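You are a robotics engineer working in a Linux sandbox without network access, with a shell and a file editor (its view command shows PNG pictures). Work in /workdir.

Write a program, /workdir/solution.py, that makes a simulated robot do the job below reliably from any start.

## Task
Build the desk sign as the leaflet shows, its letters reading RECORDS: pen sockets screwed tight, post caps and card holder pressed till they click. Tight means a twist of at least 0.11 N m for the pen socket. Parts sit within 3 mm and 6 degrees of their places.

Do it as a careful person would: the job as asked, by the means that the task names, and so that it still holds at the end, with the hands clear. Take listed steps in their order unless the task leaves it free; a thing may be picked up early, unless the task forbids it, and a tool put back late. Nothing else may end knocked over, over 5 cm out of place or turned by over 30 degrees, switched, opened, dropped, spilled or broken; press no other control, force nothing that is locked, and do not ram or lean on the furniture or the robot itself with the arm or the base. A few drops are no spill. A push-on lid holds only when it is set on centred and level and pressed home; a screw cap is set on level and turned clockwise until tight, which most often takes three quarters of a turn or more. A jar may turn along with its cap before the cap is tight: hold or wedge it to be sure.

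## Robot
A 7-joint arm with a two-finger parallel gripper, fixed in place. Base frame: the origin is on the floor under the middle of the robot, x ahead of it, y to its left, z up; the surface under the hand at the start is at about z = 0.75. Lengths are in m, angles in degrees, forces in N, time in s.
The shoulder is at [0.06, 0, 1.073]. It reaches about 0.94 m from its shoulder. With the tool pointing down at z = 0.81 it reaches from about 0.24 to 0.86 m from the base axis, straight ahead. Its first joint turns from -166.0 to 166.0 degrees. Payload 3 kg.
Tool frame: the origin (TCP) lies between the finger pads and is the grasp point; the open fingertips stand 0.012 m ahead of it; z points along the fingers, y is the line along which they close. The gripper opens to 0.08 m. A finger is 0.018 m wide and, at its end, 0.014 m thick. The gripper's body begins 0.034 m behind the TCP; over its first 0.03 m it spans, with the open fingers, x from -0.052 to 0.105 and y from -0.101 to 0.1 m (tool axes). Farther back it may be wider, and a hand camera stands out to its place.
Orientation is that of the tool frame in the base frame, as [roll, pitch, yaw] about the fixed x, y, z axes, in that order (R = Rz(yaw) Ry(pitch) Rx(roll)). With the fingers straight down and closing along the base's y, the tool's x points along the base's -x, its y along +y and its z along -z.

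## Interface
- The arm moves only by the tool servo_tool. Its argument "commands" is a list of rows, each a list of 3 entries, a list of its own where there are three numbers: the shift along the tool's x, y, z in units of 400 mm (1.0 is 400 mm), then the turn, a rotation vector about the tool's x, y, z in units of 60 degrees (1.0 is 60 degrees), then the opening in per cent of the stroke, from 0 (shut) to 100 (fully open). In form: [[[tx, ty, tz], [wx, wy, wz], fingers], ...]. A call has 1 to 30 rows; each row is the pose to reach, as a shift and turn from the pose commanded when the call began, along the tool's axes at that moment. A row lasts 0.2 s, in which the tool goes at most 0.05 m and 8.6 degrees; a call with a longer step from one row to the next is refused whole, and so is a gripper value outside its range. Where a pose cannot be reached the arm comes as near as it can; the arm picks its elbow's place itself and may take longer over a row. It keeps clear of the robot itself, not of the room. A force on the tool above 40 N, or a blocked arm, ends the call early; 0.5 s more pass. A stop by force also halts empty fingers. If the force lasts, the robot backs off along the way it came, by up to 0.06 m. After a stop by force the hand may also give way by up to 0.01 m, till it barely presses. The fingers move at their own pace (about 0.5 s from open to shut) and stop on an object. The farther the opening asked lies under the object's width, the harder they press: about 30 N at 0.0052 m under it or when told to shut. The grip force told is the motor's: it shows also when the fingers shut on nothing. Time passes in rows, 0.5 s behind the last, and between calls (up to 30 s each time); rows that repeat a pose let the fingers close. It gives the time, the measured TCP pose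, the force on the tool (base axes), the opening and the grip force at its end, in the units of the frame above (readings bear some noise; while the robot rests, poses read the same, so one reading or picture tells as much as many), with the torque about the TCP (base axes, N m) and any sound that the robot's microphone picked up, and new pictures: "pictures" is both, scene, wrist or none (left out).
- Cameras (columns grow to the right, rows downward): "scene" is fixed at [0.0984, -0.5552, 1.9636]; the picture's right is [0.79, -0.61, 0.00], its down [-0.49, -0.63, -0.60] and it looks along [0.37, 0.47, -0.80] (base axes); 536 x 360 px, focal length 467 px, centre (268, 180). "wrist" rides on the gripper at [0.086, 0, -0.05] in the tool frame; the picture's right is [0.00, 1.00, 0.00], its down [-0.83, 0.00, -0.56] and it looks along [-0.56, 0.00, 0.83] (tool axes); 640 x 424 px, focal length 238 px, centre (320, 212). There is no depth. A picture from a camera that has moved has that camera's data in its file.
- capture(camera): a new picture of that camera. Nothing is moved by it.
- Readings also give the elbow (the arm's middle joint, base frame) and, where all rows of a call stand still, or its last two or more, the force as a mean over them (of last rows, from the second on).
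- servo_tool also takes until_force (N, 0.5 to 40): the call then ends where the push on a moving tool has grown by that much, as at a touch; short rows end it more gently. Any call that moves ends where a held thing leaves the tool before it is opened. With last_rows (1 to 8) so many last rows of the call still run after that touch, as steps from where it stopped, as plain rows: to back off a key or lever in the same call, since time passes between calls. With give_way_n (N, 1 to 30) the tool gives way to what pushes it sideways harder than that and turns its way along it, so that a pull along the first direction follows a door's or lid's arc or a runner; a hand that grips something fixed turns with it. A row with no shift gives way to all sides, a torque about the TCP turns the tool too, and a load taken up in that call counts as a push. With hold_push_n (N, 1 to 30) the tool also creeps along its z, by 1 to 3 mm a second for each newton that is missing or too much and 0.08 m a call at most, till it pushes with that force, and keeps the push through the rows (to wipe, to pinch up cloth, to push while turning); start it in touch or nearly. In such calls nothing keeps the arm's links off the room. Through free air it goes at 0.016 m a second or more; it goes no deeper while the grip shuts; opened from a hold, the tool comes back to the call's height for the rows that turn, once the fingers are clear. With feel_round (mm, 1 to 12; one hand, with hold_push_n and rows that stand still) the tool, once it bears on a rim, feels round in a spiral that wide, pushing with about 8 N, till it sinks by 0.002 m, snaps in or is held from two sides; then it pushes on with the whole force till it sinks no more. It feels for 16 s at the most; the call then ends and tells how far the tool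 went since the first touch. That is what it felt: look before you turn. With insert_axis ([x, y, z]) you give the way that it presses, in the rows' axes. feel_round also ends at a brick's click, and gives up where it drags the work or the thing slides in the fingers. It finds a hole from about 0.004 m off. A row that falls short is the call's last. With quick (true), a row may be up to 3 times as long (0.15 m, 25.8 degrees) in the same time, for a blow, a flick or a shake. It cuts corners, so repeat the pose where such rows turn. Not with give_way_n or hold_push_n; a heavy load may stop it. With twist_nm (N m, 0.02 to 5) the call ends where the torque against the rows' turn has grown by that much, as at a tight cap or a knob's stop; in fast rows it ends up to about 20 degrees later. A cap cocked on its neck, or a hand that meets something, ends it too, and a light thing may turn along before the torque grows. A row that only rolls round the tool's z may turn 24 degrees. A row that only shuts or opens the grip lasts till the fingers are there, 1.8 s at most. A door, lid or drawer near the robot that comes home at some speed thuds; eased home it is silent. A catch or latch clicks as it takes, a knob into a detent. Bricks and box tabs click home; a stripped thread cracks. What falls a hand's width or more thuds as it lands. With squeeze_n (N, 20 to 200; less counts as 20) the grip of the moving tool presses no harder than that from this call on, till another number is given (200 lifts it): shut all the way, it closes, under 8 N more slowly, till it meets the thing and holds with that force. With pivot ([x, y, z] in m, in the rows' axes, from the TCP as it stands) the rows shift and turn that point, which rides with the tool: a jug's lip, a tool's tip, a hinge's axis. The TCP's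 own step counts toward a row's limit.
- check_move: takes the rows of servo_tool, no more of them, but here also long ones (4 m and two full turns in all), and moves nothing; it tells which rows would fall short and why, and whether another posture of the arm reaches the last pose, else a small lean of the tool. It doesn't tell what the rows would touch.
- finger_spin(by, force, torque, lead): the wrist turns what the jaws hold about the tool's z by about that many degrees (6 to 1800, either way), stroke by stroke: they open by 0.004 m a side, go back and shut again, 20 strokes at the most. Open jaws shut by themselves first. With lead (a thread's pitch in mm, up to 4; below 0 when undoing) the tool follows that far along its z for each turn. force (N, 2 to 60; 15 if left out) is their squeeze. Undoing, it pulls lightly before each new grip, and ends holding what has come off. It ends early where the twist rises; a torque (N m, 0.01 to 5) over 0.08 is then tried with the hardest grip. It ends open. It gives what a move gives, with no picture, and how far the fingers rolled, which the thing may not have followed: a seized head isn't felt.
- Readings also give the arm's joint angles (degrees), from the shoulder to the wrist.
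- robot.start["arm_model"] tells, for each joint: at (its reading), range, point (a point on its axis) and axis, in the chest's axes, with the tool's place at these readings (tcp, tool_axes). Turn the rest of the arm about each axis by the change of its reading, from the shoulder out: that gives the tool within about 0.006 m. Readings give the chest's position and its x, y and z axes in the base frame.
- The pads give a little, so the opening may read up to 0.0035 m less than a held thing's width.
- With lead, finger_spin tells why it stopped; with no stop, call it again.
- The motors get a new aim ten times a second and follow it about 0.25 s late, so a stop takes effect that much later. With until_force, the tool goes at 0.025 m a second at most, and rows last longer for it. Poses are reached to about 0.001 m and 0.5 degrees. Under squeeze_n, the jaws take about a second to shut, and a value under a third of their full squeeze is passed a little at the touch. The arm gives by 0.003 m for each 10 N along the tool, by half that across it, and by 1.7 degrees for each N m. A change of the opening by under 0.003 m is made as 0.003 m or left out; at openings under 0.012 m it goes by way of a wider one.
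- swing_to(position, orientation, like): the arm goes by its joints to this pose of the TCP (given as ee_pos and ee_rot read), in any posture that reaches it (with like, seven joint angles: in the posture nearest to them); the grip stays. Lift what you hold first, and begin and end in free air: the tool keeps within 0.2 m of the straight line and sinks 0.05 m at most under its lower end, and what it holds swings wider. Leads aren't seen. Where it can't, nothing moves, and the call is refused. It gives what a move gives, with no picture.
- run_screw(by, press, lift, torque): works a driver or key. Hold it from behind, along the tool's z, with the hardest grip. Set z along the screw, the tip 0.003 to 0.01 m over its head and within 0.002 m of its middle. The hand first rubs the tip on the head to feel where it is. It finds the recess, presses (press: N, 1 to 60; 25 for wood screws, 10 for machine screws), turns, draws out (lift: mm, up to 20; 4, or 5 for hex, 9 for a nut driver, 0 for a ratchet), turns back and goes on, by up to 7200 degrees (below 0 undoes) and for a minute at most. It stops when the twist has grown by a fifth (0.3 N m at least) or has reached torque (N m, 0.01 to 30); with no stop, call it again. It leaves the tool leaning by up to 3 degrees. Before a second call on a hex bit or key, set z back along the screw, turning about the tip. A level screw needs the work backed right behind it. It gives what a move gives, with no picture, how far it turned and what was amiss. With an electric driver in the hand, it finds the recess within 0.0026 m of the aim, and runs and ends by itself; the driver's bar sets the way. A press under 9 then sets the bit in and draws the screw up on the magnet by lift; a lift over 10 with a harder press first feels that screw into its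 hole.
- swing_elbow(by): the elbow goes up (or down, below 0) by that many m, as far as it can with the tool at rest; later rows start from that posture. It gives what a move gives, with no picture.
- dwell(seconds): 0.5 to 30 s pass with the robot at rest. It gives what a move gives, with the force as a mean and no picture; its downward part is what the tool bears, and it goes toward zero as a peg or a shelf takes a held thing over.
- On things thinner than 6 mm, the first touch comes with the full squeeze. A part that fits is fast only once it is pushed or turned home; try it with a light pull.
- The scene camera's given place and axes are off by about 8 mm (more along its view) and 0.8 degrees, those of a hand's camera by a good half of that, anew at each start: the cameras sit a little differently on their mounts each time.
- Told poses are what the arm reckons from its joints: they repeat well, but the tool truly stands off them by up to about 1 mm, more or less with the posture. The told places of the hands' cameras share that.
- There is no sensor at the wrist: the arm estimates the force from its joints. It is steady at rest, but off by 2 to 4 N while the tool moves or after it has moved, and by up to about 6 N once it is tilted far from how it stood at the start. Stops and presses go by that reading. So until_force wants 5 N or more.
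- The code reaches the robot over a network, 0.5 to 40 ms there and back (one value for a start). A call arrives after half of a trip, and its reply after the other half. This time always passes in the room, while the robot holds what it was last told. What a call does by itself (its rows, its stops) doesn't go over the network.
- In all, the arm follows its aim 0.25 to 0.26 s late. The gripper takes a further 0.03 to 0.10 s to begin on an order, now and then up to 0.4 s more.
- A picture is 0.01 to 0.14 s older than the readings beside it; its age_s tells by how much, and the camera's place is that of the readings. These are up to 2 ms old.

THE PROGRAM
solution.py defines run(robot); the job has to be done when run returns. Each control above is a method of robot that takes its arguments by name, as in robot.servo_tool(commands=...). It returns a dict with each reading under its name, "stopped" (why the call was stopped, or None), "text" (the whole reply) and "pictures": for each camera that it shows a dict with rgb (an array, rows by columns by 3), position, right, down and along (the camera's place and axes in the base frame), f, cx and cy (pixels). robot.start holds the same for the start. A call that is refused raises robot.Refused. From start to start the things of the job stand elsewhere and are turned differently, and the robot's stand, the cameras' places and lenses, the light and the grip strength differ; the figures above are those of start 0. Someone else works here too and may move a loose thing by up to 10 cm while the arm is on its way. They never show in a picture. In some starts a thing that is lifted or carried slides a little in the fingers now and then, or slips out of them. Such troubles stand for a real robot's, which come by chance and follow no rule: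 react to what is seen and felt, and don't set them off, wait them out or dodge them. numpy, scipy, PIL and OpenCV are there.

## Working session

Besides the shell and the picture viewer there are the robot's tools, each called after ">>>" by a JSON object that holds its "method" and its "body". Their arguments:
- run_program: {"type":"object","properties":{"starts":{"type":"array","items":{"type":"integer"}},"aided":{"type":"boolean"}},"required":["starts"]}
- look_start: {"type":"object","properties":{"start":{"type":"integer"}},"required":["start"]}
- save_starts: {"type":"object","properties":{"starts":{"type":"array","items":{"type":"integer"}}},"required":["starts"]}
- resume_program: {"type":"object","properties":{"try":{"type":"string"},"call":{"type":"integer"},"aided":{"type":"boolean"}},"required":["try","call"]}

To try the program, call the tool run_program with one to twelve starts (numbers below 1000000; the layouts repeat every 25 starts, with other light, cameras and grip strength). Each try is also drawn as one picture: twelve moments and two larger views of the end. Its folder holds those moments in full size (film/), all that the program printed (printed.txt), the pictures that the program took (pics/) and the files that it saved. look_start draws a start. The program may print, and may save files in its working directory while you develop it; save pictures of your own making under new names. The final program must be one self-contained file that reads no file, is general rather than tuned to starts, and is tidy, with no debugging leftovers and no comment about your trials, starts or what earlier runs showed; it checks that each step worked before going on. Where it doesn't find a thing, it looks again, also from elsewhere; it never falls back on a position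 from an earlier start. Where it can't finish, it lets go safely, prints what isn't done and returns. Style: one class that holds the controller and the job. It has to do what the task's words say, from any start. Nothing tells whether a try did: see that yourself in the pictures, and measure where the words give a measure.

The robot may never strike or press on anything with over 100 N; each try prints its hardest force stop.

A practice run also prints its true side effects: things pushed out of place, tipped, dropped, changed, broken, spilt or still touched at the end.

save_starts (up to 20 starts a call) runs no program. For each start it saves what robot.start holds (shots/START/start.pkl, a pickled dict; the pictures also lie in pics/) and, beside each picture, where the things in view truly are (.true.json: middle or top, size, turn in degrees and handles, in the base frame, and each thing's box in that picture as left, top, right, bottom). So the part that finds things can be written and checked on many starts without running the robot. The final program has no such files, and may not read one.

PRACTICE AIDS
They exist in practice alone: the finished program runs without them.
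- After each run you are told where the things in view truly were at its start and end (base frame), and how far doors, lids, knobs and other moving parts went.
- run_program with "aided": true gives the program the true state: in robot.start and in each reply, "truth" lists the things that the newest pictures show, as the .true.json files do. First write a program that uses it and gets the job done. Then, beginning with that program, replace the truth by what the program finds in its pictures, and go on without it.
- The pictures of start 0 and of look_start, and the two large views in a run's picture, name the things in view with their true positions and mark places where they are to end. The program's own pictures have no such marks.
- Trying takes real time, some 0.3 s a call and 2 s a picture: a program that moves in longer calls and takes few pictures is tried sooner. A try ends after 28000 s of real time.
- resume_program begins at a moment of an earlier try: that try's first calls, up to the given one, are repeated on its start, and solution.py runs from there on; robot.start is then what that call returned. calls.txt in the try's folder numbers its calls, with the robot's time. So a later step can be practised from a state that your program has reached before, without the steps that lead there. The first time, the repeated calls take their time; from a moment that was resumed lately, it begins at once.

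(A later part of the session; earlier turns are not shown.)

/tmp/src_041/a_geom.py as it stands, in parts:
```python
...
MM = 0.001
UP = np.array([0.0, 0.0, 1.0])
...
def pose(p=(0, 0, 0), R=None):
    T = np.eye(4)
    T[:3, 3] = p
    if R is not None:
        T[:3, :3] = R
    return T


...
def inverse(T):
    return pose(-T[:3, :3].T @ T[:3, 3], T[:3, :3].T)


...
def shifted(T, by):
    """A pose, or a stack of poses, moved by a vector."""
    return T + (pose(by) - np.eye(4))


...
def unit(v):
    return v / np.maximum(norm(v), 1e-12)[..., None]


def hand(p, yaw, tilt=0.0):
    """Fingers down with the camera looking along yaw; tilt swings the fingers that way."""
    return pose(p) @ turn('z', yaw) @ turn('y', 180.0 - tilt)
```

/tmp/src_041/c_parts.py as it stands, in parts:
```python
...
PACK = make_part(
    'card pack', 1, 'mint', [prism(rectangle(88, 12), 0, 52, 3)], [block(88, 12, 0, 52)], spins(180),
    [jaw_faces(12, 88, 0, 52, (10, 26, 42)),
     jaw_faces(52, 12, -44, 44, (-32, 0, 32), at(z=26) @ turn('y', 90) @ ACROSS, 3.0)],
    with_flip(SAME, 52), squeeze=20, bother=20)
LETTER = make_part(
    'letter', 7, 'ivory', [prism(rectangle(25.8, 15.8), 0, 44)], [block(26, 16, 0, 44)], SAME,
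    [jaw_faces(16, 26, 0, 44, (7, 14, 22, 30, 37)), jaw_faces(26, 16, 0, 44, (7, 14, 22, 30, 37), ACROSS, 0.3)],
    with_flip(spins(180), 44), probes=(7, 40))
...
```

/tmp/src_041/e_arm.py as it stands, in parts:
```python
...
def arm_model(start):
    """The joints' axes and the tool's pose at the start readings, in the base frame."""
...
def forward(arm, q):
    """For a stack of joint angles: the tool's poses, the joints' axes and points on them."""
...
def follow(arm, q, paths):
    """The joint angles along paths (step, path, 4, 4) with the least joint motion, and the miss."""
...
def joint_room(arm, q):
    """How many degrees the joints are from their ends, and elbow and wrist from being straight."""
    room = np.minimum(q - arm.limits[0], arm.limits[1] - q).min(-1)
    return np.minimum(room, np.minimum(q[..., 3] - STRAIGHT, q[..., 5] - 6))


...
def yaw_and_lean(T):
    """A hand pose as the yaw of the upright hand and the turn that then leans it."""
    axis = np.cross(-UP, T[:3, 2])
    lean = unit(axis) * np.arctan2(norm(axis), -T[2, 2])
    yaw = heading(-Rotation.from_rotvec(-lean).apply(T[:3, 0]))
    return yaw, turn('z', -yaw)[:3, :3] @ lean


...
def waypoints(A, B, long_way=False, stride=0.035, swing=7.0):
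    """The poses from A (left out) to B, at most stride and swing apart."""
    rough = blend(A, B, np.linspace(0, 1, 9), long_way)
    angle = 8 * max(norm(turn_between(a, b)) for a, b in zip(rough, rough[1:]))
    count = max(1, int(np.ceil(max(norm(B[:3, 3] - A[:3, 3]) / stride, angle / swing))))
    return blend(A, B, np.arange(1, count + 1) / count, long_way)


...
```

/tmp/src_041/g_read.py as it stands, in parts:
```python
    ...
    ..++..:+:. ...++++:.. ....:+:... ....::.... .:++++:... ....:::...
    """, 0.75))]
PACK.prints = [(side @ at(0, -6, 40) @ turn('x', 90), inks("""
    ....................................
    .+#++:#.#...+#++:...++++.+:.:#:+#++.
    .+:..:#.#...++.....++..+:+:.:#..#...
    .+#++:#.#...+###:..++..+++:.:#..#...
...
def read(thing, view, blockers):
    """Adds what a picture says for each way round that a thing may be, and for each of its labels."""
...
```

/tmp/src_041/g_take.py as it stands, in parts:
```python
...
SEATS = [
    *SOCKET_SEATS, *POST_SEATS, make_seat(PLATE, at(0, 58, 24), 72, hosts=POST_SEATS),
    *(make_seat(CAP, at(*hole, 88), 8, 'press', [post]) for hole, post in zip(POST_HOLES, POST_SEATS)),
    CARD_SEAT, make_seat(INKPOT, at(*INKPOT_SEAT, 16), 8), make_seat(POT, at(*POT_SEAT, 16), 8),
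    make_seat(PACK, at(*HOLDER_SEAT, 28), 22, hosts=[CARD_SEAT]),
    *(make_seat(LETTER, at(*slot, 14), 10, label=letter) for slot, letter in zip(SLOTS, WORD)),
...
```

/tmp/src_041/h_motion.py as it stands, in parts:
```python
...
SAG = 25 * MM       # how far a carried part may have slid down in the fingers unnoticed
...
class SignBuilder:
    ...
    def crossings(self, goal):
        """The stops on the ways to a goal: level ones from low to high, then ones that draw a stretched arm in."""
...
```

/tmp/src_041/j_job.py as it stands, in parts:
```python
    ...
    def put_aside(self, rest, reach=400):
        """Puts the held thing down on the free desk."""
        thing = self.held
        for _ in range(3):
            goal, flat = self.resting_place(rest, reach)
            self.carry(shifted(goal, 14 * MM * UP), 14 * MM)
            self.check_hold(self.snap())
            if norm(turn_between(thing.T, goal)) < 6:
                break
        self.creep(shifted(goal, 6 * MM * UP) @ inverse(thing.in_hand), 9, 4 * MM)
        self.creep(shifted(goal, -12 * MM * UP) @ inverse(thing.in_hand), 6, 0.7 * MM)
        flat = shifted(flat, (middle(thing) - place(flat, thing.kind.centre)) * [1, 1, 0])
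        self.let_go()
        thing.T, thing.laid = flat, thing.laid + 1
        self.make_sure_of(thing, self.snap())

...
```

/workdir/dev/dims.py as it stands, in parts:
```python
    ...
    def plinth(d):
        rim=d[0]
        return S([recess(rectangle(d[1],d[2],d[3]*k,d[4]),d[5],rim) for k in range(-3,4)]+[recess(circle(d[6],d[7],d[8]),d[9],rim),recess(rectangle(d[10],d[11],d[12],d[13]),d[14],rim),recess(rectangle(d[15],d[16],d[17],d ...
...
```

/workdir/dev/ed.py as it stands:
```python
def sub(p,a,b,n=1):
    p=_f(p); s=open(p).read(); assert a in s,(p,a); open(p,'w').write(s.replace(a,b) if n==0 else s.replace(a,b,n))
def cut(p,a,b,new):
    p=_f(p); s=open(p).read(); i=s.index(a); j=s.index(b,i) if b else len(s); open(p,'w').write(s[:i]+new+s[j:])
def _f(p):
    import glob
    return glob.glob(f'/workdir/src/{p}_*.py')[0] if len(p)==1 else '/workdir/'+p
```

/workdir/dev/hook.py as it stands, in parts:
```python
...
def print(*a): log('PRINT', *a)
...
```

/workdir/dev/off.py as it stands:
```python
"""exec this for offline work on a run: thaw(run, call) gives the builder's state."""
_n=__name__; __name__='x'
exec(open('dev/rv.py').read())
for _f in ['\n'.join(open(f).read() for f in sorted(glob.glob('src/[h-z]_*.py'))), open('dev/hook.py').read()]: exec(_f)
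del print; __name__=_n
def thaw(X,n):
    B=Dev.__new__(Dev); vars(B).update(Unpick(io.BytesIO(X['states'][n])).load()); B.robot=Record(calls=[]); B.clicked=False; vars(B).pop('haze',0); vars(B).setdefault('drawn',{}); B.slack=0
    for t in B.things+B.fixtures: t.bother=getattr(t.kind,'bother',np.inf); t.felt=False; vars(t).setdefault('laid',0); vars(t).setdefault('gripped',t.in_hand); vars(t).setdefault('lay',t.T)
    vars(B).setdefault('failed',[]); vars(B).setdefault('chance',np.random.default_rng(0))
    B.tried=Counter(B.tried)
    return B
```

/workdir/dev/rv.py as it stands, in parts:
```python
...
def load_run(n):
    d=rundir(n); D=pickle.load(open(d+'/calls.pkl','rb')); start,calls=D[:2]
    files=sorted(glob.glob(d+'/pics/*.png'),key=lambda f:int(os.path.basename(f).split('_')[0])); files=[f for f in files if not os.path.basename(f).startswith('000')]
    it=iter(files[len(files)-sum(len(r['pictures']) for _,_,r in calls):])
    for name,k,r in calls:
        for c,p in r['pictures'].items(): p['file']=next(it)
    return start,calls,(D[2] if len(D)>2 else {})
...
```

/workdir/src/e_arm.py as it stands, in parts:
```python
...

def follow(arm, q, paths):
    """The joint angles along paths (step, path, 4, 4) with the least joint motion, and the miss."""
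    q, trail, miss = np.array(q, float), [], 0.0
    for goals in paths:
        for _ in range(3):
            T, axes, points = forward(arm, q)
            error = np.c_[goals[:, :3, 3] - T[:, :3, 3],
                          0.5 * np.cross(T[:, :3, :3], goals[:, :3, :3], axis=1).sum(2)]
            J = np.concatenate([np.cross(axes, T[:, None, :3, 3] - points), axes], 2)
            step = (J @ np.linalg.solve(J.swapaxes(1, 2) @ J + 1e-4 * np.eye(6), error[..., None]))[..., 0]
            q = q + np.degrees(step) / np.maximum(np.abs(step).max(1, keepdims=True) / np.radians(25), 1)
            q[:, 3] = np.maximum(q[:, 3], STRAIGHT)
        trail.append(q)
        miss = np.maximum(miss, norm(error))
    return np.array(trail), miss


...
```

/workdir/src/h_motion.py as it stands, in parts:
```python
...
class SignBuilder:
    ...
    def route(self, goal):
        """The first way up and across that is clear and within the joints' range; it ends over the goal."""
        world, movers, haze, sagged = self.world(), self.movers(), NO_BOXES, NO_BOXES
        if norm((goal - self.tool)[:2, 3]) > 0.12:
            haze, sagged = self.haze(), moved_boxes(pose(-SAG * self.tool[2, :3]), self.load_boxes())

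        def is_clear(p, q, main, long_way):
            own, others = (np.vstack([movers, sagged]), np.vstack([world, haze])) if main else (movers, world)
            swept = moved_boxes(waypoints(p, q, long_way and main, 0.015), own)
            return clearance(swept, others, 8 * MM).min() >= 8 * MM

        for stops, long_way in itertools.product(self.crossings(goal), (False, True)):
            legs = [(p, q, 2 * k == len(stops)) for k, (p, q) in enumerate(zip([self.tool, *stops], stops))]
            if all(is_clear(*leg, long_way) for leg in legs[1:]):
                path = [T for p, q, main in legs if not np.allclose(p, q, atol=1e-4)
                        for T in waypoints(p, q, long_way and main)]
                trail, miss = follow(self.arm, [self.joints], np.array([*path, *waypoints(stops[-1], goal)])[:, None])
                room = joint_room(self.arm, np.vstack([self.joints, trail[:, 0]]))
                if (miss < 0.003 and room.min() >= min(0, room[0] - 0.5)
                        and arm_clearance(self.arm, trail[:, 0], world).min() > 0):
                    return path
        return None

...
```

```bash
cd /workdir && cat > /tmp/o3.py <<'EOF'
exec(open('dev/off.py').read())
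for run in sorted(os.listdir('runs')):
    if not run.startswith('041'): continue
    start,calls,X=load_run(run)
    J=np.array([c[2]['joint angles'] for c in calls if 'joint angles' in c[2]])
    idx=[i+1 for i,c in enumerate(calls) if 'joint angles' in c[2]]
    big=np.abs(J[:,2])>60
    print(run,'max|j3| %.0f'%np.abs(J[:,2]).max(),'calls over 60:',[i for i,b in zip(idx,big) if b][:40])
start,calls,X=load_run('041_start138')
for n in range(478,515):
    name,k,r=calls[n-1]
    if name!='capture': print(n,name,len(k.get('commands',[])),{a:b for a,b in k.items() if a!='commands'},np.round(r['joint angles']),np.round(r['ee_pos'],3),np.round(r['ee_rot']),np.round(r['elbow'],3),r.get('stopped'))
EOF
OMP_NUM_THREADS=1 python /tmp/o3.py
```

```text
041_start134 max|j3| 56 calls over 60: []
041_start135 max|j3| 59 calls over 60: []
041_start138 max|j3| 163 calls over 60: [154, 359, 360, 361, 362, 363, 365, 366, 367, 368, 370, 371, 372, 374, 375, 377, 378, 379, 380, 381, 382, 384, 385, 386, 387, 389, 390, 392, 393, 395, 396, 397, 398, 399, 400, 401, 403, 404, 405, 406]
041_start143 max|j3| 58 calls over 60: []
041_start144 max|j3| 54 calls over 60: []
041_start145 max|j3| 156 calls over 60: [18, 143, 330, 331, 333, 334, 336, 337, 338, 339, 340, 341, 342, 343, 345, 346, 347, 348, 350, 351, 353, 354, 356, 357, 358, 359, 360, 361, 363, 364, 365, 366, 367, 368, 369, 370, 371, 372]
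041_start146 max|j3| 62 calls over 60: [167]
041_start147 max|j3| 53 calls over 60: []
041_start148 max|j3| 159 calls over 60: [18, 160, 161, 162, 163, 165, 166, 167, 168, 170, 171, 172, 174, 175, 177, 178, 441, 442, 443, 444, 445, 447, 448, 449, 450, 452, 453, 454, 456, 457, 459, 460, 461]
041_start149 max|j3| 71 calls over 60: [19, 20]
041_start151 max|j3| 63 calls over 60: [156]
041_start152 max|j3| 162 calls over 60: [317, 318, 319, 320, 322, 323, 324, 325, 327, 328, 329, 330, 332, 333, 335, 336, 337, 338, 339, 340, 341, 342, 344, 345, 346, 347, 348, 350, 351, 352, 354, 355, 357, 358, 359, 360, 361, 362, 364, 365]
478 servo_tool 3 {} [-139.  -72.  141.   53.   41.   66.   16.] [0.79  0.283 0.801] [-180.    0.  172.] [0.337 0.169 1.108] None
479 servo_tool 18 {} [-129.  -16.  134.  134.   19.   37.  -99.] [0.575 0.039 0.893] [-180.    0.  -90.] [0.195 0.073 1.361] None
480 servo_tool 3 {} [-132.  -23.  139.  133.   28.   32. -105.] [0.574 0.038 0.849] [-180.    0.  -90.] [0.221 0.096 1.341] None
481 servo_tool 7 {'until_force': 9} [-133.  -27.  140.  132.   34.   31. -110.] [0.574 0.039 0.825] [-180.    0.  -90.] [0.235 0.111 1.326] None
483 servo_tool 2 {} [-132.  -29.  140.  132.   34.   30. -108.] [0.575 0.04  0.814] [-180.   -2.  -90.] [0.239 0.121 1.318] None
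484 servo_tool 2 {} [-132.  -29.  141.  132.   35.   30. -109.] [0.574 0.039 0.814] [180.  -1. -90.] [0.24  0.119 1.318] None
485 servo_tool 14 {'until_force': 7} [-132.  -32.  140.  131.   39.   30. -112.] [0.575 0.039 0.801] [180.  -1. -90.] [0.246 0.131 1.307] stopped in row 12: the force on the tool changed by as much as was asked; the commanded pose now lies on the row's line, as far along as the tool got
486 servo_tool 2 {} [-132.  -32.  140.  131.   39.   30. -112.] [0.575 0.039 0.801] [180.  -1. -90.] [0.246 0.131 1.307] None
487 servo_tool 5 {} [-126.  -27.  134.  132.   34.   33. -108.] [0.574 0.04  0.838] [180.  -1. -90.] [0.224 0.122 1.328] None
489 servo_tool 8 {} [-88. -14. 119. 149.  26.  26. -60.] [0.445 0.196 0.853] [-180.   -0. -112.] [0.127 0.116 1.371] None
490 servo_tool 2 {} [-97. -20. 131. 148.  38.  24. -69.] [0.446 0.196 0.821] [ 180.    0. -112.] [0.142 0.148 1.353] None
492 servo_tool 2 {} [-99. -21. 133. 147.  41.  24. -71.] [0.446 0.194 0.813] [ 180.    0. -112.] [0.146 0.154 1.348] None
493 servo_tool 6 {'until_force': 9} [-105.  -24.  140.  146.   46.   21.  -75.] [0.446 0.195 0.79 ] [ 180.    0. -112.] [0.16  0.168 1.335] None
495 servo_tool 2 {'squeeze_n': 200} [-105.  -24.  140.  146.   46.   21.  -75.] [0.446 0.195 0.791] [ 180.    0. -112.] [0.16  0.168 1.335] None
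496 servo_tool 3 {} [-102.  -22.  136.  147.   43.   22.  -72.] [0.445 0.195 0.804] [ 180.    0. -112.] [0.152 0.159 1.343] None
497 servo_tool 3 {} [-100.  -20.  133.  147.   40.   23.  -70.] [0.445 0.195 0.815] [ 180.    0. -112.] [0.146 0.151 1.35 ] None
498 servo_tool 3 {} [-97. -19. 130. 148.  37.  24. -68.] [0.445 0.195 0.824] [ 180.    0. -112.] [0.141 0.143 1.355] None
499 servo_tool 3 {} [-94. -17. 127. 148.  34.  25. -65.] [0.445 0.195 0.834] [ 180.    0. -112.] [0.136 0.134 1.361] None
500 servo_tool 3 {} [-91. -15. 123. 149.  30.  26. -63.] [0.445 0.195 0.844] [ 180.    0. -112.] [0.132 0.124 1.366] None
501 servo_tool 3 {} [-88. -13. 119. 149.  26.  27. -60.] [0.446 0.195 0.854] [ 180.    0. -112.] [0.128 0.113 1.372] None
502 servo_tool 3 {} [-84. -11. 115. 150.  22.  28. -57.] [0.445 0.195 0.864] [ 180.    0. -112.] [0.125 0.1   1.377] None
503 servo_tool 3 {} [-82.  -7. 111. 150.  15.  28. -52.] [0.446 0.195 0.875] [ 180.    0. -112.] [0.126 0.079 1.383] None
504 servo_tool 11 {} [-73. -12. 119. 136.  17.  39. -42.] [0.414 0.36  0.92 ] [-180.    0. -105.] [0.098 0.123 1.373] None
505 servo_tool 4 {} [-86. -27. 135. 134.  38.  32. -56.] [0.414 0.358 0.829] [-180.    0. -105.] [0.104 0.199 1.328] None
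506 servo_tool 7 {'until_force': 9} [-90. -30. 140. 133.  41.  30. -58.] [0.415 0.36  0.805] [ 180.   -0. -105.] [0.113 0.212 1.315] None
508 servo_tool 2 {'until_force': 9} [-90. -32. 140. 132.  41.  30. -58.] [0.415 0.361 0.797] [ 180.   -1. -105.] [0.113 0.219 1.309] None
509 servo_tool 27 {'until_force': 6} [-91. -32. 141. 132.  42.  30. -58.] [0.415 0.36  0.791] [ 180.   -1. -105.] [0.115 0.223 1.305] stopped in row 14: the force on the tool changed by as much as was asked; the commanded pose now lies on the row's line, as far along as the tool got
510 servo_tool 2 {} [-91. -32. 141. 132.  42.  30. -58.] [0.415 0.36  0.791] [ 180.   -1. -105.] [0.115 0.223 1.305] None
511 servo_tool 5 {} [-86. -28. 135. 133.  37.  32. -55.] [0.414 0.36  0.824] [ 180.   -1. -105.] [0.105 0.204 1.324] None
513 servo_tool 3 {} [-87. -28. 136. 134.  39.  31. -56.] [0.415 0.359 0.822] [ 180.    0. -106.] [0.107 0.203 1.325] None
```

```bash
cd /workdir && cat > /tmp/o4.py <<'EOF'
exec(open('dev/off.py').read())
for run,rs in (('138',[(355,361)]),('145',[(326,332)]),('148',[(156,162),(176,182),(438,443),(459,465)]),('152',[(313,319)])):
  start,calls,X=load_run('041_start'+run)
  arm=arm_model(start)
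  for a,b in rs:
    print(run)
    for n in range(a,b+1):
      name,k,r=calls[n-1]
      if name!='capture': print(' ',n,name,len(k.get('commands',[])),{a:b for a,b in k.items() if a!='commands'},np.round(r['joint angles']),np.round(r['ee_pos'],3),np.round(r['ee_rot']),np.round(r['elbow'],3),(r.get('stopped') or '')[:30])
      if name=='servo_tool' and len(k['commands'])>8:
        p=[c[2] for c in calls[:n-1] if c[0]!='capture'][-1]
        T=pose(p['ee_pos'],Rotation.from_euler('xyz',p['ee_rot'],degrees=True).as_matrix())
        path=np.array([T@pose(np.array(c[0])*.4,Rotation.from_rotvec(np.array(c[1])*60,degrees=True).as_matrix()) for c in k['commands']])
        tr,miss=follow(arm,[p['joint angles']],path[:,None]); print('      model',tr[-1,0].round(),miss.round(3),'j2',tr[::2,0,1].round(),'j3',tr[::2,0,2].round())
EOF
OMP_NUM_THREADS=1 python /tmp/o4.py
```

```text
138
  355 servo_tool 6 {'until_force': 9} [ -42.   27.   14.  134.   17.   26. -130.] [ 0.498 -0.201  0.77 ] [180.  15. -94.] [ 0.234 -0.128  1.317] 
  357 servo_tool 2 {'squeeze_n': 200} [ -42.   27.   14.  134.   17.   26. -130.] [ 0.498 -0.201  0.769] [180.  15. -94.] [ 0.235 -0.129  1.317] 
  358 servo_tool 3 {} [ -42.   25.   14.  135.   17.   28. -129.] [ 0.498 -0.201  0.783] [180.  15. -94.] [ 0.227 -0.123  1.325] 
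  359 servo_tool 23 {} [-53. -35. 103. 139.  32.  37.  64.] [0.417 0.332 0.896] [-180.   15.  142.] [0.007 0.205 1.321] 
      model [-53. -35. 103. 139.  32.  37.  64.] [0.] j2 [ 21.  12.   5.  -0.  -5.  -8.  -9. -11. -15. -22. -31. -35.] j3 [ 14.  15.  16.  20.  25.  32.  42.  58.  77.  92. 100. 103.]
  360 servo_tool 2 {} [-54. -38. 105. 134.  34.  42.  72.] [0.413 0.36  0.898] [180.  15. 135.] [-0.     0.219  1.308] 
  361 swing_elbow 0 {'by': 0.06339052958672342} [-81. -14. 130. 136.  -7.  36. 100.] [0.414 0.36  0.899] [-180.   15.  135.] [0.102 0.138 1.366] 
145
  326 servo_tool 26 {'until_force': 6} [  7.  37.  37. 124. -16.  35.  69.] [0.409 0.399 0.783] [180. -16. 165.] [0.297 0.078 1.284] stopped in row 15: the force o
      model [  8.  39.  36. 124. -17.  34.  69.] [0.] j2 [37. 37. 37. 37. 37. 38. 38. 38. 38. 38. 38. 39. 39.] j3 [38. 38. 38. 38. 37. 37. 37. 37. 37. 37. 37. 36. 36.]
  327 servo_tool 2 {} [  7.  37.  37. 124. -16.  35.  69.] [0.409 0.399 0.783] [180. -16. 165.] [0.297 0.078 1.284] 
  328 servo_tool 5 {} [  4.  33.  40. 125. -13.  38.  68.] [0.409 0.399 0.813] [180. -15. 165.] [0.282 0.071 1.302] 
  330 servo_tool 15 {} [-13. -18.  68. 134. -16.  43.  81.] [0.393 0.404 1.052] [180.  30. 165.] [0.009 0.091 1.382] 
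      model [-14. -19.  69. 134. -15.  44.  81.] [0.] j2 [ 29.  20.  12.   4.  -3.  -9. -15. -19.] j3 [44. 50. 55. 57. 59. 61. 66. 69.]
  331 servo_tool 8 {} [-72. -37. 130. 137. -10.  12.  90.] [0.394 0.403 0.809] [-180.   30.  165.] [0.046 0.241 1.293] 
148
  156 servo_tool 5 {'until_force': 9} [-105.   22.   26.  147.   53.   25. -146.] [ 0.181 -0.383  0.772] [ 180.   30. -165.] [ 0.046 -0.19   1.338] 
  158 servo_tool 2 {'squeeze_n': 200} [-105.   22.   26.  147.   53.   26. -146.] [ 0.181 -0.384  0.772] [ 180.   30. -165.] [ 0.046 -0.19   1.338] 
  159 servo_tool 3 {} [-105.   19.   26.  148.   52.   27. -144.] [ 0.181 -0.383  0.785] [-180.   30. -165.] [ 0.05  -0.177  1.347] 
  160 servo_tool 19 {} [-124.  -54.  119.  106.    8.   94.  -48.] [ 0.513 -0.061  0.903] [-180.  -60. -150.] [0.275 0.191 1.227] 
      model [-127.  -51.  122.  106.    5.   95.  -45.] [0.] j2 [ 13.   2.  -8. -15. -21. -24. -27. -34. -45. -51.] j3 [ 26.  26.  29.  40.  55.  71.  90. 107. 118. 122.]
  161 swing_elbow 0 {'by': 0.07341051346275318} [-158.  -33.  159.  106.  -16.   97.  -25.] [ 0.512 -0.061  0.903] [ 180.  -60. -150.] [0.29  0.061 1.296] 
  162 servo_tool 4 {} [-146.  -47.  145.  104.   -5.   89.  -32.] [ 0.513 -0.063  0.828] [-180.  -60. -150.] [0.315 0.117 1.24 ] 
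148
  177 servo_tool 2 {'squeeze_n': 200} [-143.  -28.  142.  142.   48.   23.   62.] [ 0.505 -0.066  0.782] [-180.   -0.   75.] [0.254 0.083 1.322] 
  178 servo_tool 3 {} [-138.  -27.  137.  142.   48.   25.   62.] [ 0.505 -0.066  0.796] [-180.   -0.   75.] [0.243 0.091 1.328] 
  179 servo_tool 21 {} [-108.   27.   38.  116.  -23.   45.   79.] [ 0.252 -0.566  0.9  ] [180.  -0.  45.] [ 0.048 -0.206  1.327] 
      model [-110.   28.   40.  116.  -25.   45.   80.] [0.002] j2 [-21.  -7.  -5.  -6.  -4.   1.   7.  13.  18.  25.  28.] j3 [128. 101.  78.  71.  67.  64.  58.  52.  47.  42.  40.]
  180 servo_tool 3 {} [-104.   31.   34.  116.  -26.   40.   81.] [ 0.253 -0.565  0.854] [180.  -0.  45.] [ 0.05  -0.227  1.307] 
  181 servo_tool 7 {'until_force': 9} [-104.   35.   33.  115.  -30.   38.   83.] [ 0.253 -0.565  0.828] [180.  -0.  45.] [ 0.048 -0.241  1.293] 
148
  438 servo_tool 2 {} [-142.   43.   34.  120.   28.   11.  -94.] [-0.117 -0.584  0.775] [-180.   30.  129.] [-0.121 -0.2    1.258] 
  439 servo_tool 2 {'squeeze_n': 200} [-142.   43.   33.  120.   28.   11.  -94.] [-0.117 -0.584  0.775] [-180.   30.  129.] [-0.121 -0.2    1.258] 
  440 servo_tool 3 {} [-142.   41.   34.  121.   28.   12.  -94.] [-0.116 -0.584  0.787] [-180.   30.  129.] [-0.116 -0.195  1.267] 
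  441 servo_tool 23 {} [-115.  -20.   82.  145.   20.   67.  -16.] [ 0.351 -0.197  0.914] [180. -26. 145.] [0.175 0.053 1.374] 
      model [-116.  -19.   83.  145.   19.   67.  -15.] [0.] j2 [ 36.  27.  18.  10.   2.  -6. -14. -20. -24. -25. -22. -19.] j3 [35. 36. 37. 38. 39. 43. 48. 54. 60. 66. 76. 83.]
  442 servo_tool 7 {} [-145.  -37.  125.  110.   32.   98.   -8.] [ 0.507 -0.069  0.913] [180. -45. 150.] [0.285 0.076 1.297] 
  443 swing_elbow 0 {'by': 0.03484440076281059} [-158.  -29.  140.  111.   24.   94.   -0.] [ 0.507 -0.069  0.913] [180. -45. 150.] [0.273 0.03  1.319] 
148
  459 servo_tool 2 {'squeeze_n': 200} [-147.  -32.  140.  132.   40.   44.   -9.] [ 0.509 -0.073  0.779] [-180.  -15.  150.] [0.275 0.075 1.307] 
  460 servo_tool 3 {} [-143.  -32.  135.  133.   40.   46.   -9.] [ 0.51  -0.073  0.792] [-180.  -15.  150.] [0.268 0.084 1.311] 
  461 servo_tool 22 {} [-108.   27.   69.  125.  -49.   58.  -53.] [ 0.436 -0.384  0.932] [ 180.  -15. -136.] [ 0.082 -0.185  1.341] 
      model [-105.   24.   65.  126.  -46.   55.  -55.] [0.] j2 [-27. -15.  -3.   7.   9.  11.  14.  19.  26.  27.  24.] j3 [131. 120. 112. 112. 106.  98.  87.  79.  74.  70.  65.]
  462 swing_elbow 0 {'by': 0.02809319934390886} [-87.  15.  46. 127. -34.  49. -62.] [ 0.436 -0.384  0.931] [ 180.  -15. -136.] [ 0.126 -0.133  1.364] 
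  463 servo_tool 4 {} [-80.  26.  37. 126. -48.  43. -52.] [ 0.436 -0.384  0.842] [ 180.  -15. -135.] [ 0.143 -0.188  1.327] 
  464 servo_tool 7 {'until_force': 9} [-78.  30.  34. 125. -51.  42. -49.] [ 0.435 -0.385  0.817] [ 180.  -15. -136.] [ 0.15  -0.202  1.313] 
152
  314 servo_tool 2 {} [ -71.   30.   36.  142.   33.   23. -131.] [ 0.459 -0.194  0.769] [ 180.   30. -118.] [ 0.176 -0.186  1.315] 
  315 servo_tool 2 {'squeeze_n': 200} [ -71.   30.   36.  142.   33.   23. -131.] [ 0.459 -0.194  0.769] [ 180.   30. -118.] [ 0.177 -0.186  1.315] 
  316 servo_tool 3 {} [ -72.   27.   38.  142.   34.   25. -131.] [ 0.459 -0.193  0.783] [ 180.   30. -118.] [ 0.171 -0.175  1.325] 
  317 servo_tool 21 {} [-56. -57. 108. 133.  -3.  51. -68.] [0.455 0.259 0.899] [-180.  -60.  -60.] [-0.028  0.275  1.226] 
      model [-57. -57. 108. 133.  -3.  51. -69.] [0.] j2 [ 21.  10.   1.  -6. -12. -18. -26. -34. -43. -52. -57.] j3 [ 40.  43.  46.  53.  61.  73.  84.  93. 101. 106. 108.]
  318 swing_elbow 0 {'by': 0.11957387178222234} [-92. -23. 143. 130. -46.  66. -38.] [0.455 0.259 0.9  ] [180. -60. -60.] [0.118 0.181 1.339] 
  319 servo_tool 3 {} [-91. -34. 141. 128. -41.  59. -36.] [0.456 0.26  0.839] [-180.  -60.  -60.] [0.116 0.228 1.3  ] 
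```

```bash
cd /workdir && cat > /tmp/o5.py <<'EOF'
exec(open('dev/off.py').read())
start,calls,X=load_run('041_start138')
B=thaw(X,496); seat=SEATS[13]
thing=B.held
goal=shifted(B.plinth.T@seat.T,(seat.depth+14*MM+SAG)*UP)@inverse(thing.in_hand)
sh=B.arm.points[0]
high=hand(sh + 0.53 * unit((B.tool[:3, 3] - sh) * [1, 1, 0]), yaw_and_lean(B.tool)[0])
for name,g in (('seat',goal),('high',high),('front',B.site @ hand((0, -0.2, 0.25), 90))):
  print(name)
  for k,stops in enumerate(B.crossings(g)):
    if k%6 : continue
    legs = [(p, q, 2 * k == len(stops)) for k, (p, q) in enumerate(zip([B.tool, *stops], stops))]
    path = np.array([T for p, q, main in legs if not np.allclose(p, q, atol=1e-4) for T in waypoints(p, q)]+list(waypoints(stops[-1], g)))
    out=[]
    for rep in (1,2,4):
        P=np.repeat(path,rep,0); q=[B.joints]; miss=0; tr=[]
        for T in path:
            for r in range(rep): (q,),m=follow(B.arm,q,[T[None]])
            miss=max(miss,m[0]); tr.append(q[0])
        tr=np.array(tr); out.append('miss %.4f room %.0f maxstep %.0f end j3 %.0f'%(miss,joint_room(B.arm,tr).min(),np.abs(np.diff(tr,axis=0)).max(),tr[-1,2]))
    print('  h %.0f'%((stops[1][2,3]-.75)*1000),' | '.join(out))
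EOF
OMP_NUM_THREADS=1 python /tmp/o5.py; grep -n "no clear" -B8 -A4 runs/041_start144/log.txt | cut -c1-170
```

```text
seat
  h 104 miss 0.0001 room 18 maxstep 9 end j3 110 | miss 0.0000 room 18 maxstep 9 end j3 110 | miss 0.0000 room 18 maxstep 9 end j3 110
  h 149 miss 0.0078 room 19 maxstep 35 end j3 116 | miss 0.0000 room 19 maxstep 35 end j3 116 | miss 0.0000 room 19 maxstep 35 end j3 116
  h 194 miss 0.0659 room 19 maxstep 29 end j3 130 | miss 0.0000 room 19 maxstep 28 end j3 130 | miss 0.0000 room 19 maxstep 28 end j3 130
  h 299 miss 0.0611 room 19 maxstep 28 end j3 138 | miss 0.0000 room 19 maxstep 28 end j3 138 | miss 0.0000 room 19 maxstep 28 end j3 138
  h 200 miss 0.0089 room 19 maxstep 30 end j3 130 | miss 0.0000 room 19 maxstep 30 end j3 130 | miss 0.0000 room 19 maxstep 30 end j3 130
  h 200 miss 0.0063 room 18 maxstep 31 end j3 130 | miss 0.0000 room 18 maxstep 31 end j3 130 | miss 0.0000 room 18 maxstep 31 end j3 130
  h 200 miss 0.0046 room 19 maxstep 26 end j3 129 | miss 0.0000 room 19 maxstep 27 end j3 129 | miss 0.0000 room 19 maxstep 27 end j3 129
high
  h 323 miss 0.0689 room 19 maxstep 38 end j3 108 | miss 0.0000 room 19 maxstep 38 end j3 108 | miss 0.0000 room 19 maxstep 38 end j3 108
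  h 368 miss 0.0650 room 19 maxstep 29 end j3 115 | miss 0.0000 room 19 maxstep 28 end j3 115 | miss 0.0000 room 19 maxstep 28 end j3 115
  h 413 miss 0.0282 room 19 maxstep 39 end j3 111 | miss 0.0000 room 19 maxstep 39 end j3 111 | miss 0.0000 room 19 maxstep 39 end j3 111
  h 518 miss 0.0483 room 19 maxstep 40 end j3 113 | miss 0.0000 room 19 maxstep 40 end j3 113 | miss 0.0000 room 19 maxstep 40 end j3 113
  h 200 miss 0.0398 room 19 maxstep 30 end j3 77 | miss 0.0000 room 19 maxstep 30 end j3 107 | miss 0.0000 room 19 maxstep 30 end j3 107
  h 200 miss 0.0348 room 18 maxstep 31 end j3 106 | miss 0.0000 room 18 maxstep 31 end j3 106 | miss 0.0000 room 18 maxstep 31 end j3 106
  h 200 miss 0.0111 room 19 maxstep 27 end j3 74 | miss 0.0086 room 19 maxstep 28 end j3 106 | miss 0.0000 room 19 maxstep 28 end j3 106
front
  h 250 miss 0.0287 room 19 maxstep 39 end j3 127 | miss 0.0000 room 19 maxstep 39 end j3 127 | miss 0.0000 room 19 maxstep 39 end j3 127
  h 295 miss 0.0838 room 19 maxstep 32 end j3 128 | miss 0.0000 room 19 maxstep 31 end j3 128 | miss 0.0000 room 19 maxstep 31 end j3 128
  h 340 miss 0.0101 room 19 maxstep 36 end j3 126 | miss 0.0000 room 19 maxstep 36 end j3 126 | miss 0.0000 room 19 maxstep 36 end j3 126
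  h 445 miss 0.0265 room 19 maxstep 39 end j3 124 | miss 0.0000 room 19 maxstep 39 end j3 124 | miss 0.0000 room 19 maxstep 39 end j3 124
  h 200 miss 0.0089 room 18 maxstep 30 end j3 129 | miss 0.0000 room 18 maxstep 30 end j3 129 | miss 0.0000 room 18 maxstep 30 end j3 129
  h 200 miss 0.0063 room 18 maxstep 31 end j3 129 | miss 0.0000 room 18 maxstep 31 end j3 129 | miss 0.0000 room 18 maxstep 31 end j3 129
  h 200 miss 0.0046 room 18 maxstep 26 end j3 128 | miss 0.0000 room 18 maxstep 27 end j3 128 | miss 0.0000 room 18 maxstep 27 end j3 128
207-     #381 servo_ until_for=7 z 41.6 F [0.8, -1.4, 1.2] gap 50.0 row 9: touch 
208-   inserted #381 [-0.3 0.5 1.4 | 0.1 0.1 0.1]
209-     #382 servo_ hold_push=30 z 40.0 F [-10.3, 0.7, 28.4] gap 50.0  {'heard': 'snap'}
210-STEP #385 8 inkpot  
211-  TAKE #394 inkpot None (97.1 -167.1 15.0 | -170.6 90.0 159.2) tool (114.8 -177.3 23.5 | -180.0 -45.0 149.8) open 29 cost 8.3 aside cpu 76
212-   refit #398 inkpot 0.60 (97.0 -166.4 15.0 | -170.5 90.0 158.5) [-0.2 0.3 -0.0 | 0.0 0.0 -0.8] 
213-     #400 servo_ until_for=9 z 23.2 F [-0.2, -4.0, 1.7] gap 37.2  
214-   refit #401 inkpot 0.58 (97.3 -166.3 15.0 | -164.2 90.0 164.6) [0.1 0.0 -0.0 | -0.0 0.0 -0.3] 
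215:PRINT the arm has no clear way there
216-     #410 servo_ until_for=9 z 37.6 F [-0.1, -1.5, -0.5] gap 24.0  
217-   hold #411 0.63 [-0.0 -0.2 -0.4 | 0.1 2.0 -0.4]
218-     #412 servo_ until_for=9 z 29.4 F [-1.0, -2.0, -0.5] gap 24.0  
219-     #413 servo_ until_for=6 z 24.1 F [-0.3, -1.8, 1.4] gap 24.0 row 11: touch 
```

```bash
cd /workdir && cat > /tmp/e1.py <<'EOF'
exec(open('dev/ed.py').read())
# 1. O and S
sub('src/g_read.py','''    """, 0.75))]
PACK.prints''','''    """, 0.75))]
for label in 'OS':      # on top, these two are the same either way round
    ink = LETTER.prints[1][1][LETTER.labels.index(label)]
    ink[:] = (ink + ink[::-1, ::-1]) / 2
PACK.prints''')
# 3. more rounds for routes
sub('e','''def follow(arm, q, paths):''','''def follow(arm, q, paths, rounds=3):''')
sub('e','''        for _ in range(3):
            T, axes, points = forward(arm, q)''','''        for _ in range(rounds):
            T, axes, points = forward(arm, q)''')
sub('h','''                trail, miss = follow(self.arm, [self.joints], np.array([*path, *waypoints(stops[-1], goal)])[:, None])
''','''                whole = np.array([*path, *waypoints(stops[-1], goal)])
                trail, miss = follow(self.arm, [self.joints], whole[:, None], 7)
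''')
EOF
python /tmp/e1.py; cat runs/040_start143/printed.txt; grep -n "" runs/040_start143/calls.txt | sed -n '1,3p;150,215p' | cut -c1-140; ls runs/040_start143; grep -n "reach\b" src/j_job.py
```

```text
the post slipped out
the post is not where it was
the fingers did not close on the post
the post is not where it was
no post is to be seen
no post is to be seen
no post is to be seen
the post is not where it was
the post is not where it was
a tray cannot be pushed back
a tray cannot be pushed back
not done: post, name plate, post cap, post cap, card holder, inkpot, clip pot, card pack, letter R, letter E, letter C, letter O, letter R, letter D, letter S, red pen, blue pen
1:1 3.0 s servo_tool
2:2 4.3 s servo_tool
3:3 4.3 s capture
150:150 394.8 s servo_tool
151:151 396.3 s servo_tool
152:152 399.9 s servo_tool
153:153 400.8 s servo_tool
154:154 402.1 s servo_tool
155:155 402.1 s capture
156:156 408.9 s servo_tool
157:157 411.9 s servo_tool
158:158 413.2 s servo_tool
159:159 413.2 s capture
160:160 414.3 s servo_tool
161:161 415.8 s servo_tool
162:162 415.8 s capture
163:163 416.8 s servo_tool
164:164 418.0 s servo_tool
165:165 419.1 s servo_tool
166:166 424.4 s servo_tool
167:167 426.7 s servo_tool
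168:168 428.1 s servo_tool
169:169 430.0 s servo_tool
170:170 430.9 s servo_tool
171:171 431.9 s servo_tool
172:172 431.9 s capture
173:173 433.3 s servo_tool
174:174 439.3 s servo_tool
175:175 440.2 s servo_tool
176:176 441.7 s servo_tool
177:177 441.8 s capture
178:178 445.2 s servo_tool
179:179 446.2 s servo_tool
180:180 446.2 s capture
181:181 447.2 s servo_tool
182:182 449.5 s servo_tool
183:183 449.6 s capture
184:184 450.8 s servo_tool
185:185 451.9 s servo_tool
186:186 457.2 s servo_tool
187:187 461.1 s servo_tool
188:188 462.2 s servo_tool
189:189 464.2 s servo_tool
190:190 464.2 s capture
191:191 465.3 s servo_tool
192:192 466.2 s servo_tool
193:193 468.3 s servo_tool
194:194 469.9 s servo_tool
195:195 528.9 s finger_spin
196:196 573.6 s finger_spin
197:197 575.5 s servo_tool
198:198 578.7 s servo_tool
199:199 579.6 s servo_tool
200:200 579.6 s capture
201:201 583.9 s servo_tool
202:202 585.3 s servo_tool
203:203 585.3 s capture
204:204 586.3 s servo_tool
205:205 589.3 s servo_tool
206:206 589.3 s capture
207:207 590.5 s servo_tool
208:208 591.9 s servo_tool
209:209 593.5 s servo_tool
210:210 594.6 s servo_tool
211:211 595.5 s servo_tool
212:212 597.5 s servo_tool
213:213 598.7 s servo_tool
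214:214 598.7 s capture
215:215 601.3 s servo_tool
calls.txt
film.png
printed.txt
solution.py
356:    def free_spots(self, reach):
357:        """Points of the desk up to reach (mm) aside: first those with room that are well in front and handy."""
358:        x, y = np.mgrid[-reach:reach + 1:40, -260:141:40].reshape(2, -1) * MM
364:    def resting_place(self, rest, reach):
369:        for rank, spot in enumerate(self.free_spots(reach)[:120:2]):
382:    def put_aside(self, rest, reach=400):
386:            goal, flat = self.resting_place(rest, reach)
```

```bash
cd /workdir && sed -n '215,300p' runs/040_start143/calls.txt | awk '{printf "%s:%s:%s ", $1,$2,substr($4,1,3)} END {print ""}'; wc -l runs/040_start143/calls.txt; grep -n "TAKE\|STEP" runs/041_start143/log.txt | head -20 | cut -c1-170; cat dev/build.py; cat dev/x23.py; ls dev/x*
```

```text
215:601.3:ser 216:601.4:cap 217:603.1:ser 218:604.3:ser 219:604.3:cap 220:611.6:ser 221:612.8:ser 222:612.8:cap 223:613.8:ser 224:615.1:ser 225:616.5:ser 226:616.5:cap 227:618.3:ser 228:619.3:ser 229:619.3:cap 230:621.1:ser 231:622.0:ser 232:622.1:cap 233:630.0:ser 234:630.9:ser 235:631.0:cap 236:633.0:ser 237:633.9:ser 238:634.0:cap 239:636.4:ser 240:637.3:ser 241:637.3:cap 242:639.5:ser 243:639.6:cap 244:641.2:ser 245:642.1:ser 246:642.1:cap 247:644.9:ser 248:645.0:cap 249:648.4:ser 250:649.3:ser 251:649.4:cap 252:654.0:ser 253:654.9:ser 254:654.9:cap 255:656.5:ser 256:656.6:cap 257:658.0:ser 258:658.9:ser 259:659.0:cap 260:661.0:ser 261:661.0:cap 262:665.2:ser 263:666.1:ser 264:666.2:cap 265:668.5:ser 266:669.5:ser 267:669.5:cap 268:678.2:ser 269:679.4:ser 270:679.4:cap 271:681.4:ser 272:682.3:ser 273:682.4:cap 274:683.4:ser 275:686.3:ser 276:686.4:cap 277:687.6:ser 278:688.5:ser 279:689.8:ser 280:692.6:ser 281:693.5:ser 282:693.6:cap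 283:695.6:ser 284:695.6:cap 285:697.2:ser 286:698.1:ser 287:698.2:cap 288:704.9:ser 289:705.8:ser 290:705.9:cap 291:708.3:ser 292:708.3:cap 293:710.1:ser 294:711.1:ser 295:711.1:cap 296:713.7:ser 297:713.8:cap 298:715.5:ser 299:715.6:cap 300:717.9:ser 
669 runs/040_start143/calls.txt
2:STEP #57 0 pen socket  
4:  TAKE #60 pen socket   (222.3 -9.5 24.9 | 90.0 -0.0 -177.7) tool (221.0 22.5 32.9 | 180.0 -0.0 -87.7) open 28 cost 10.3 aside cpu 24
13:STEP #77 0 pen socket  
14:  TAKE #77 pen socket   (339.5 -231.2 10.9 | 90.0 0.0 120.1) tool (372.4 -212.1 21.3 | 180.0 30.0 30.1) open 28 cost 6.9 aside cpu 25
23:STEP #96 0 pen socket  
24:  TAKE #96 pen socket   (357.3 -223.1 0.0 | 0.0 -0.0 -150.1) tool (357.3 -223.1 32.0 | 180.0 -0.0 -45.1) open 28 cost 0.1 home cpu 26
39:STEP #120 1 pen socket  
47:STEP #137 1 pen socket  
54:STEP #149 1 pen socket  
55:  TAKE #149 pen socket   (383.0 203.2 10.9 | -90.0 -0.0 -178.9) tool (383.7 165.2 21.3 | 180.0 30.0 -88.9) open 28 cost 6.9 aside cpu 44
64:STEP #169 1 pen socket  
65:  TAKE #169 pen socket   (-405.5 -220.2 0.0 | 0.0 -0.0 -105.1) tool (-405.5 -220.2 32.0 | 180.0 0.0 44.9) open 28 cost 0.2 home cpu 47
80:STEP #191 2 post  
81:  TAKE #191 post   (-364.7 63.8 8.0 | 0.0 0.0 0.3) tool (-364.7 63.8 69.0 | -180.0 0.0 0.3) open 24 cost 0.1 home cpu 48
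89:STEP #203 2 post  
95:  TAKE #211 post   (-419.6 64.1 8.0 | 0.0 0.0 -1.4) tool (-419.6 64.0 69.0 | -180.0 0.0 -1.4) open 24 cost 0.1 home cpu 49
109:STEP #229 3 post  
110:  TAKE #229 post   (-365.8 63.7 8.0 | 0.0 0.0 -0.9) tool (-365.8 63.7 69.0 | -180.0 0.0 -0.9) open 24 cost 0.1 home cpu 50
124:STEP #248 4 name plate  
125:  TAKE #248 name plate   (-324.8 116.1 8.0 | 0.0 0.0 -0.0) tool (-303.8 116.1 42.0 | -180.0 0.0 -0.0) open 11 cost 0.3 home cpu 50
"""build.py [hook files...] [state=RUN:CALL]"""
import sys,glob,pickle,base64
s=''.join(open(f).read() for f in sorted(glob.glob('src/*.py')))
for h in sys.argv[1:]:
    if h.startswith('state='):
        run,n=h[6:].split(':'); d=glob.glob(f'runs/{run}*')[0]; X=pickle.load(open(d+'/calls.pkl','rb'))[2]
        s+='\nOFFSET = %d\n'%(int(n)+(263 if run.startswith('016') else 0))
        s+='\nSTATE = %r\n'%base64.b64encode(X['states'][int(n)]).decode()
    else: s+='\n'+open(h).read()
open('solution.py','w').write(s)
LAID = []
def seat_held(s, seat):
    plate = s.held
    if plate.kind is not PLATE or LAID: return SignBuilder.seat_held(s, seat)
    rng = np.random.default_rng(int(abs(s.mount[0, 3]) * 1e9))
    tools = s.plinth.T @ seat.T @ inverse(plate.in_hand)
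    path = s.route(shifted(tools, (seat.depth + 14 * MM + SAG) * UP))
    path = np.vstack([waypoints(a, b, stride=8 * MM) for a, b in zip([s.tool, *path], path)])
    k = int(len(path) * rng.uniform(0, 0.9) ** 1.3)
    s.follow_path(list(path[:k + 1][::-3][::-1]))
    log('  LAY', s.n(), k, len(path), brief(plate.T, s.site))
    LAID.append(1); s.held = None
    s.set_fingers(s.gap + 5 * MM)
    s.forget(plate)
    raise Trouble('LAID FLAT')
Dev.seat_held = seat_held
def EXPERIMENT(B):
    B.find_plinth(); B.survey()
    for seat in SEATS[2:5]:
        tries = 13
        while tries > 0 and seat not in B.seated:
            B.attempt(B.work_on, seat); tries -= 1 if B.loose(seat.kind) else 2
    B.attempt(B.leave); B.snap()
    print('seated', [s.kind.name for s in B.seated])
dev/x1.py
dev/x2.py
dev/x20.py
dev/x21.py
dev/x22.py
dev/x23.py
dev/x3.py
dev/x40.py
dev/x41.py
```

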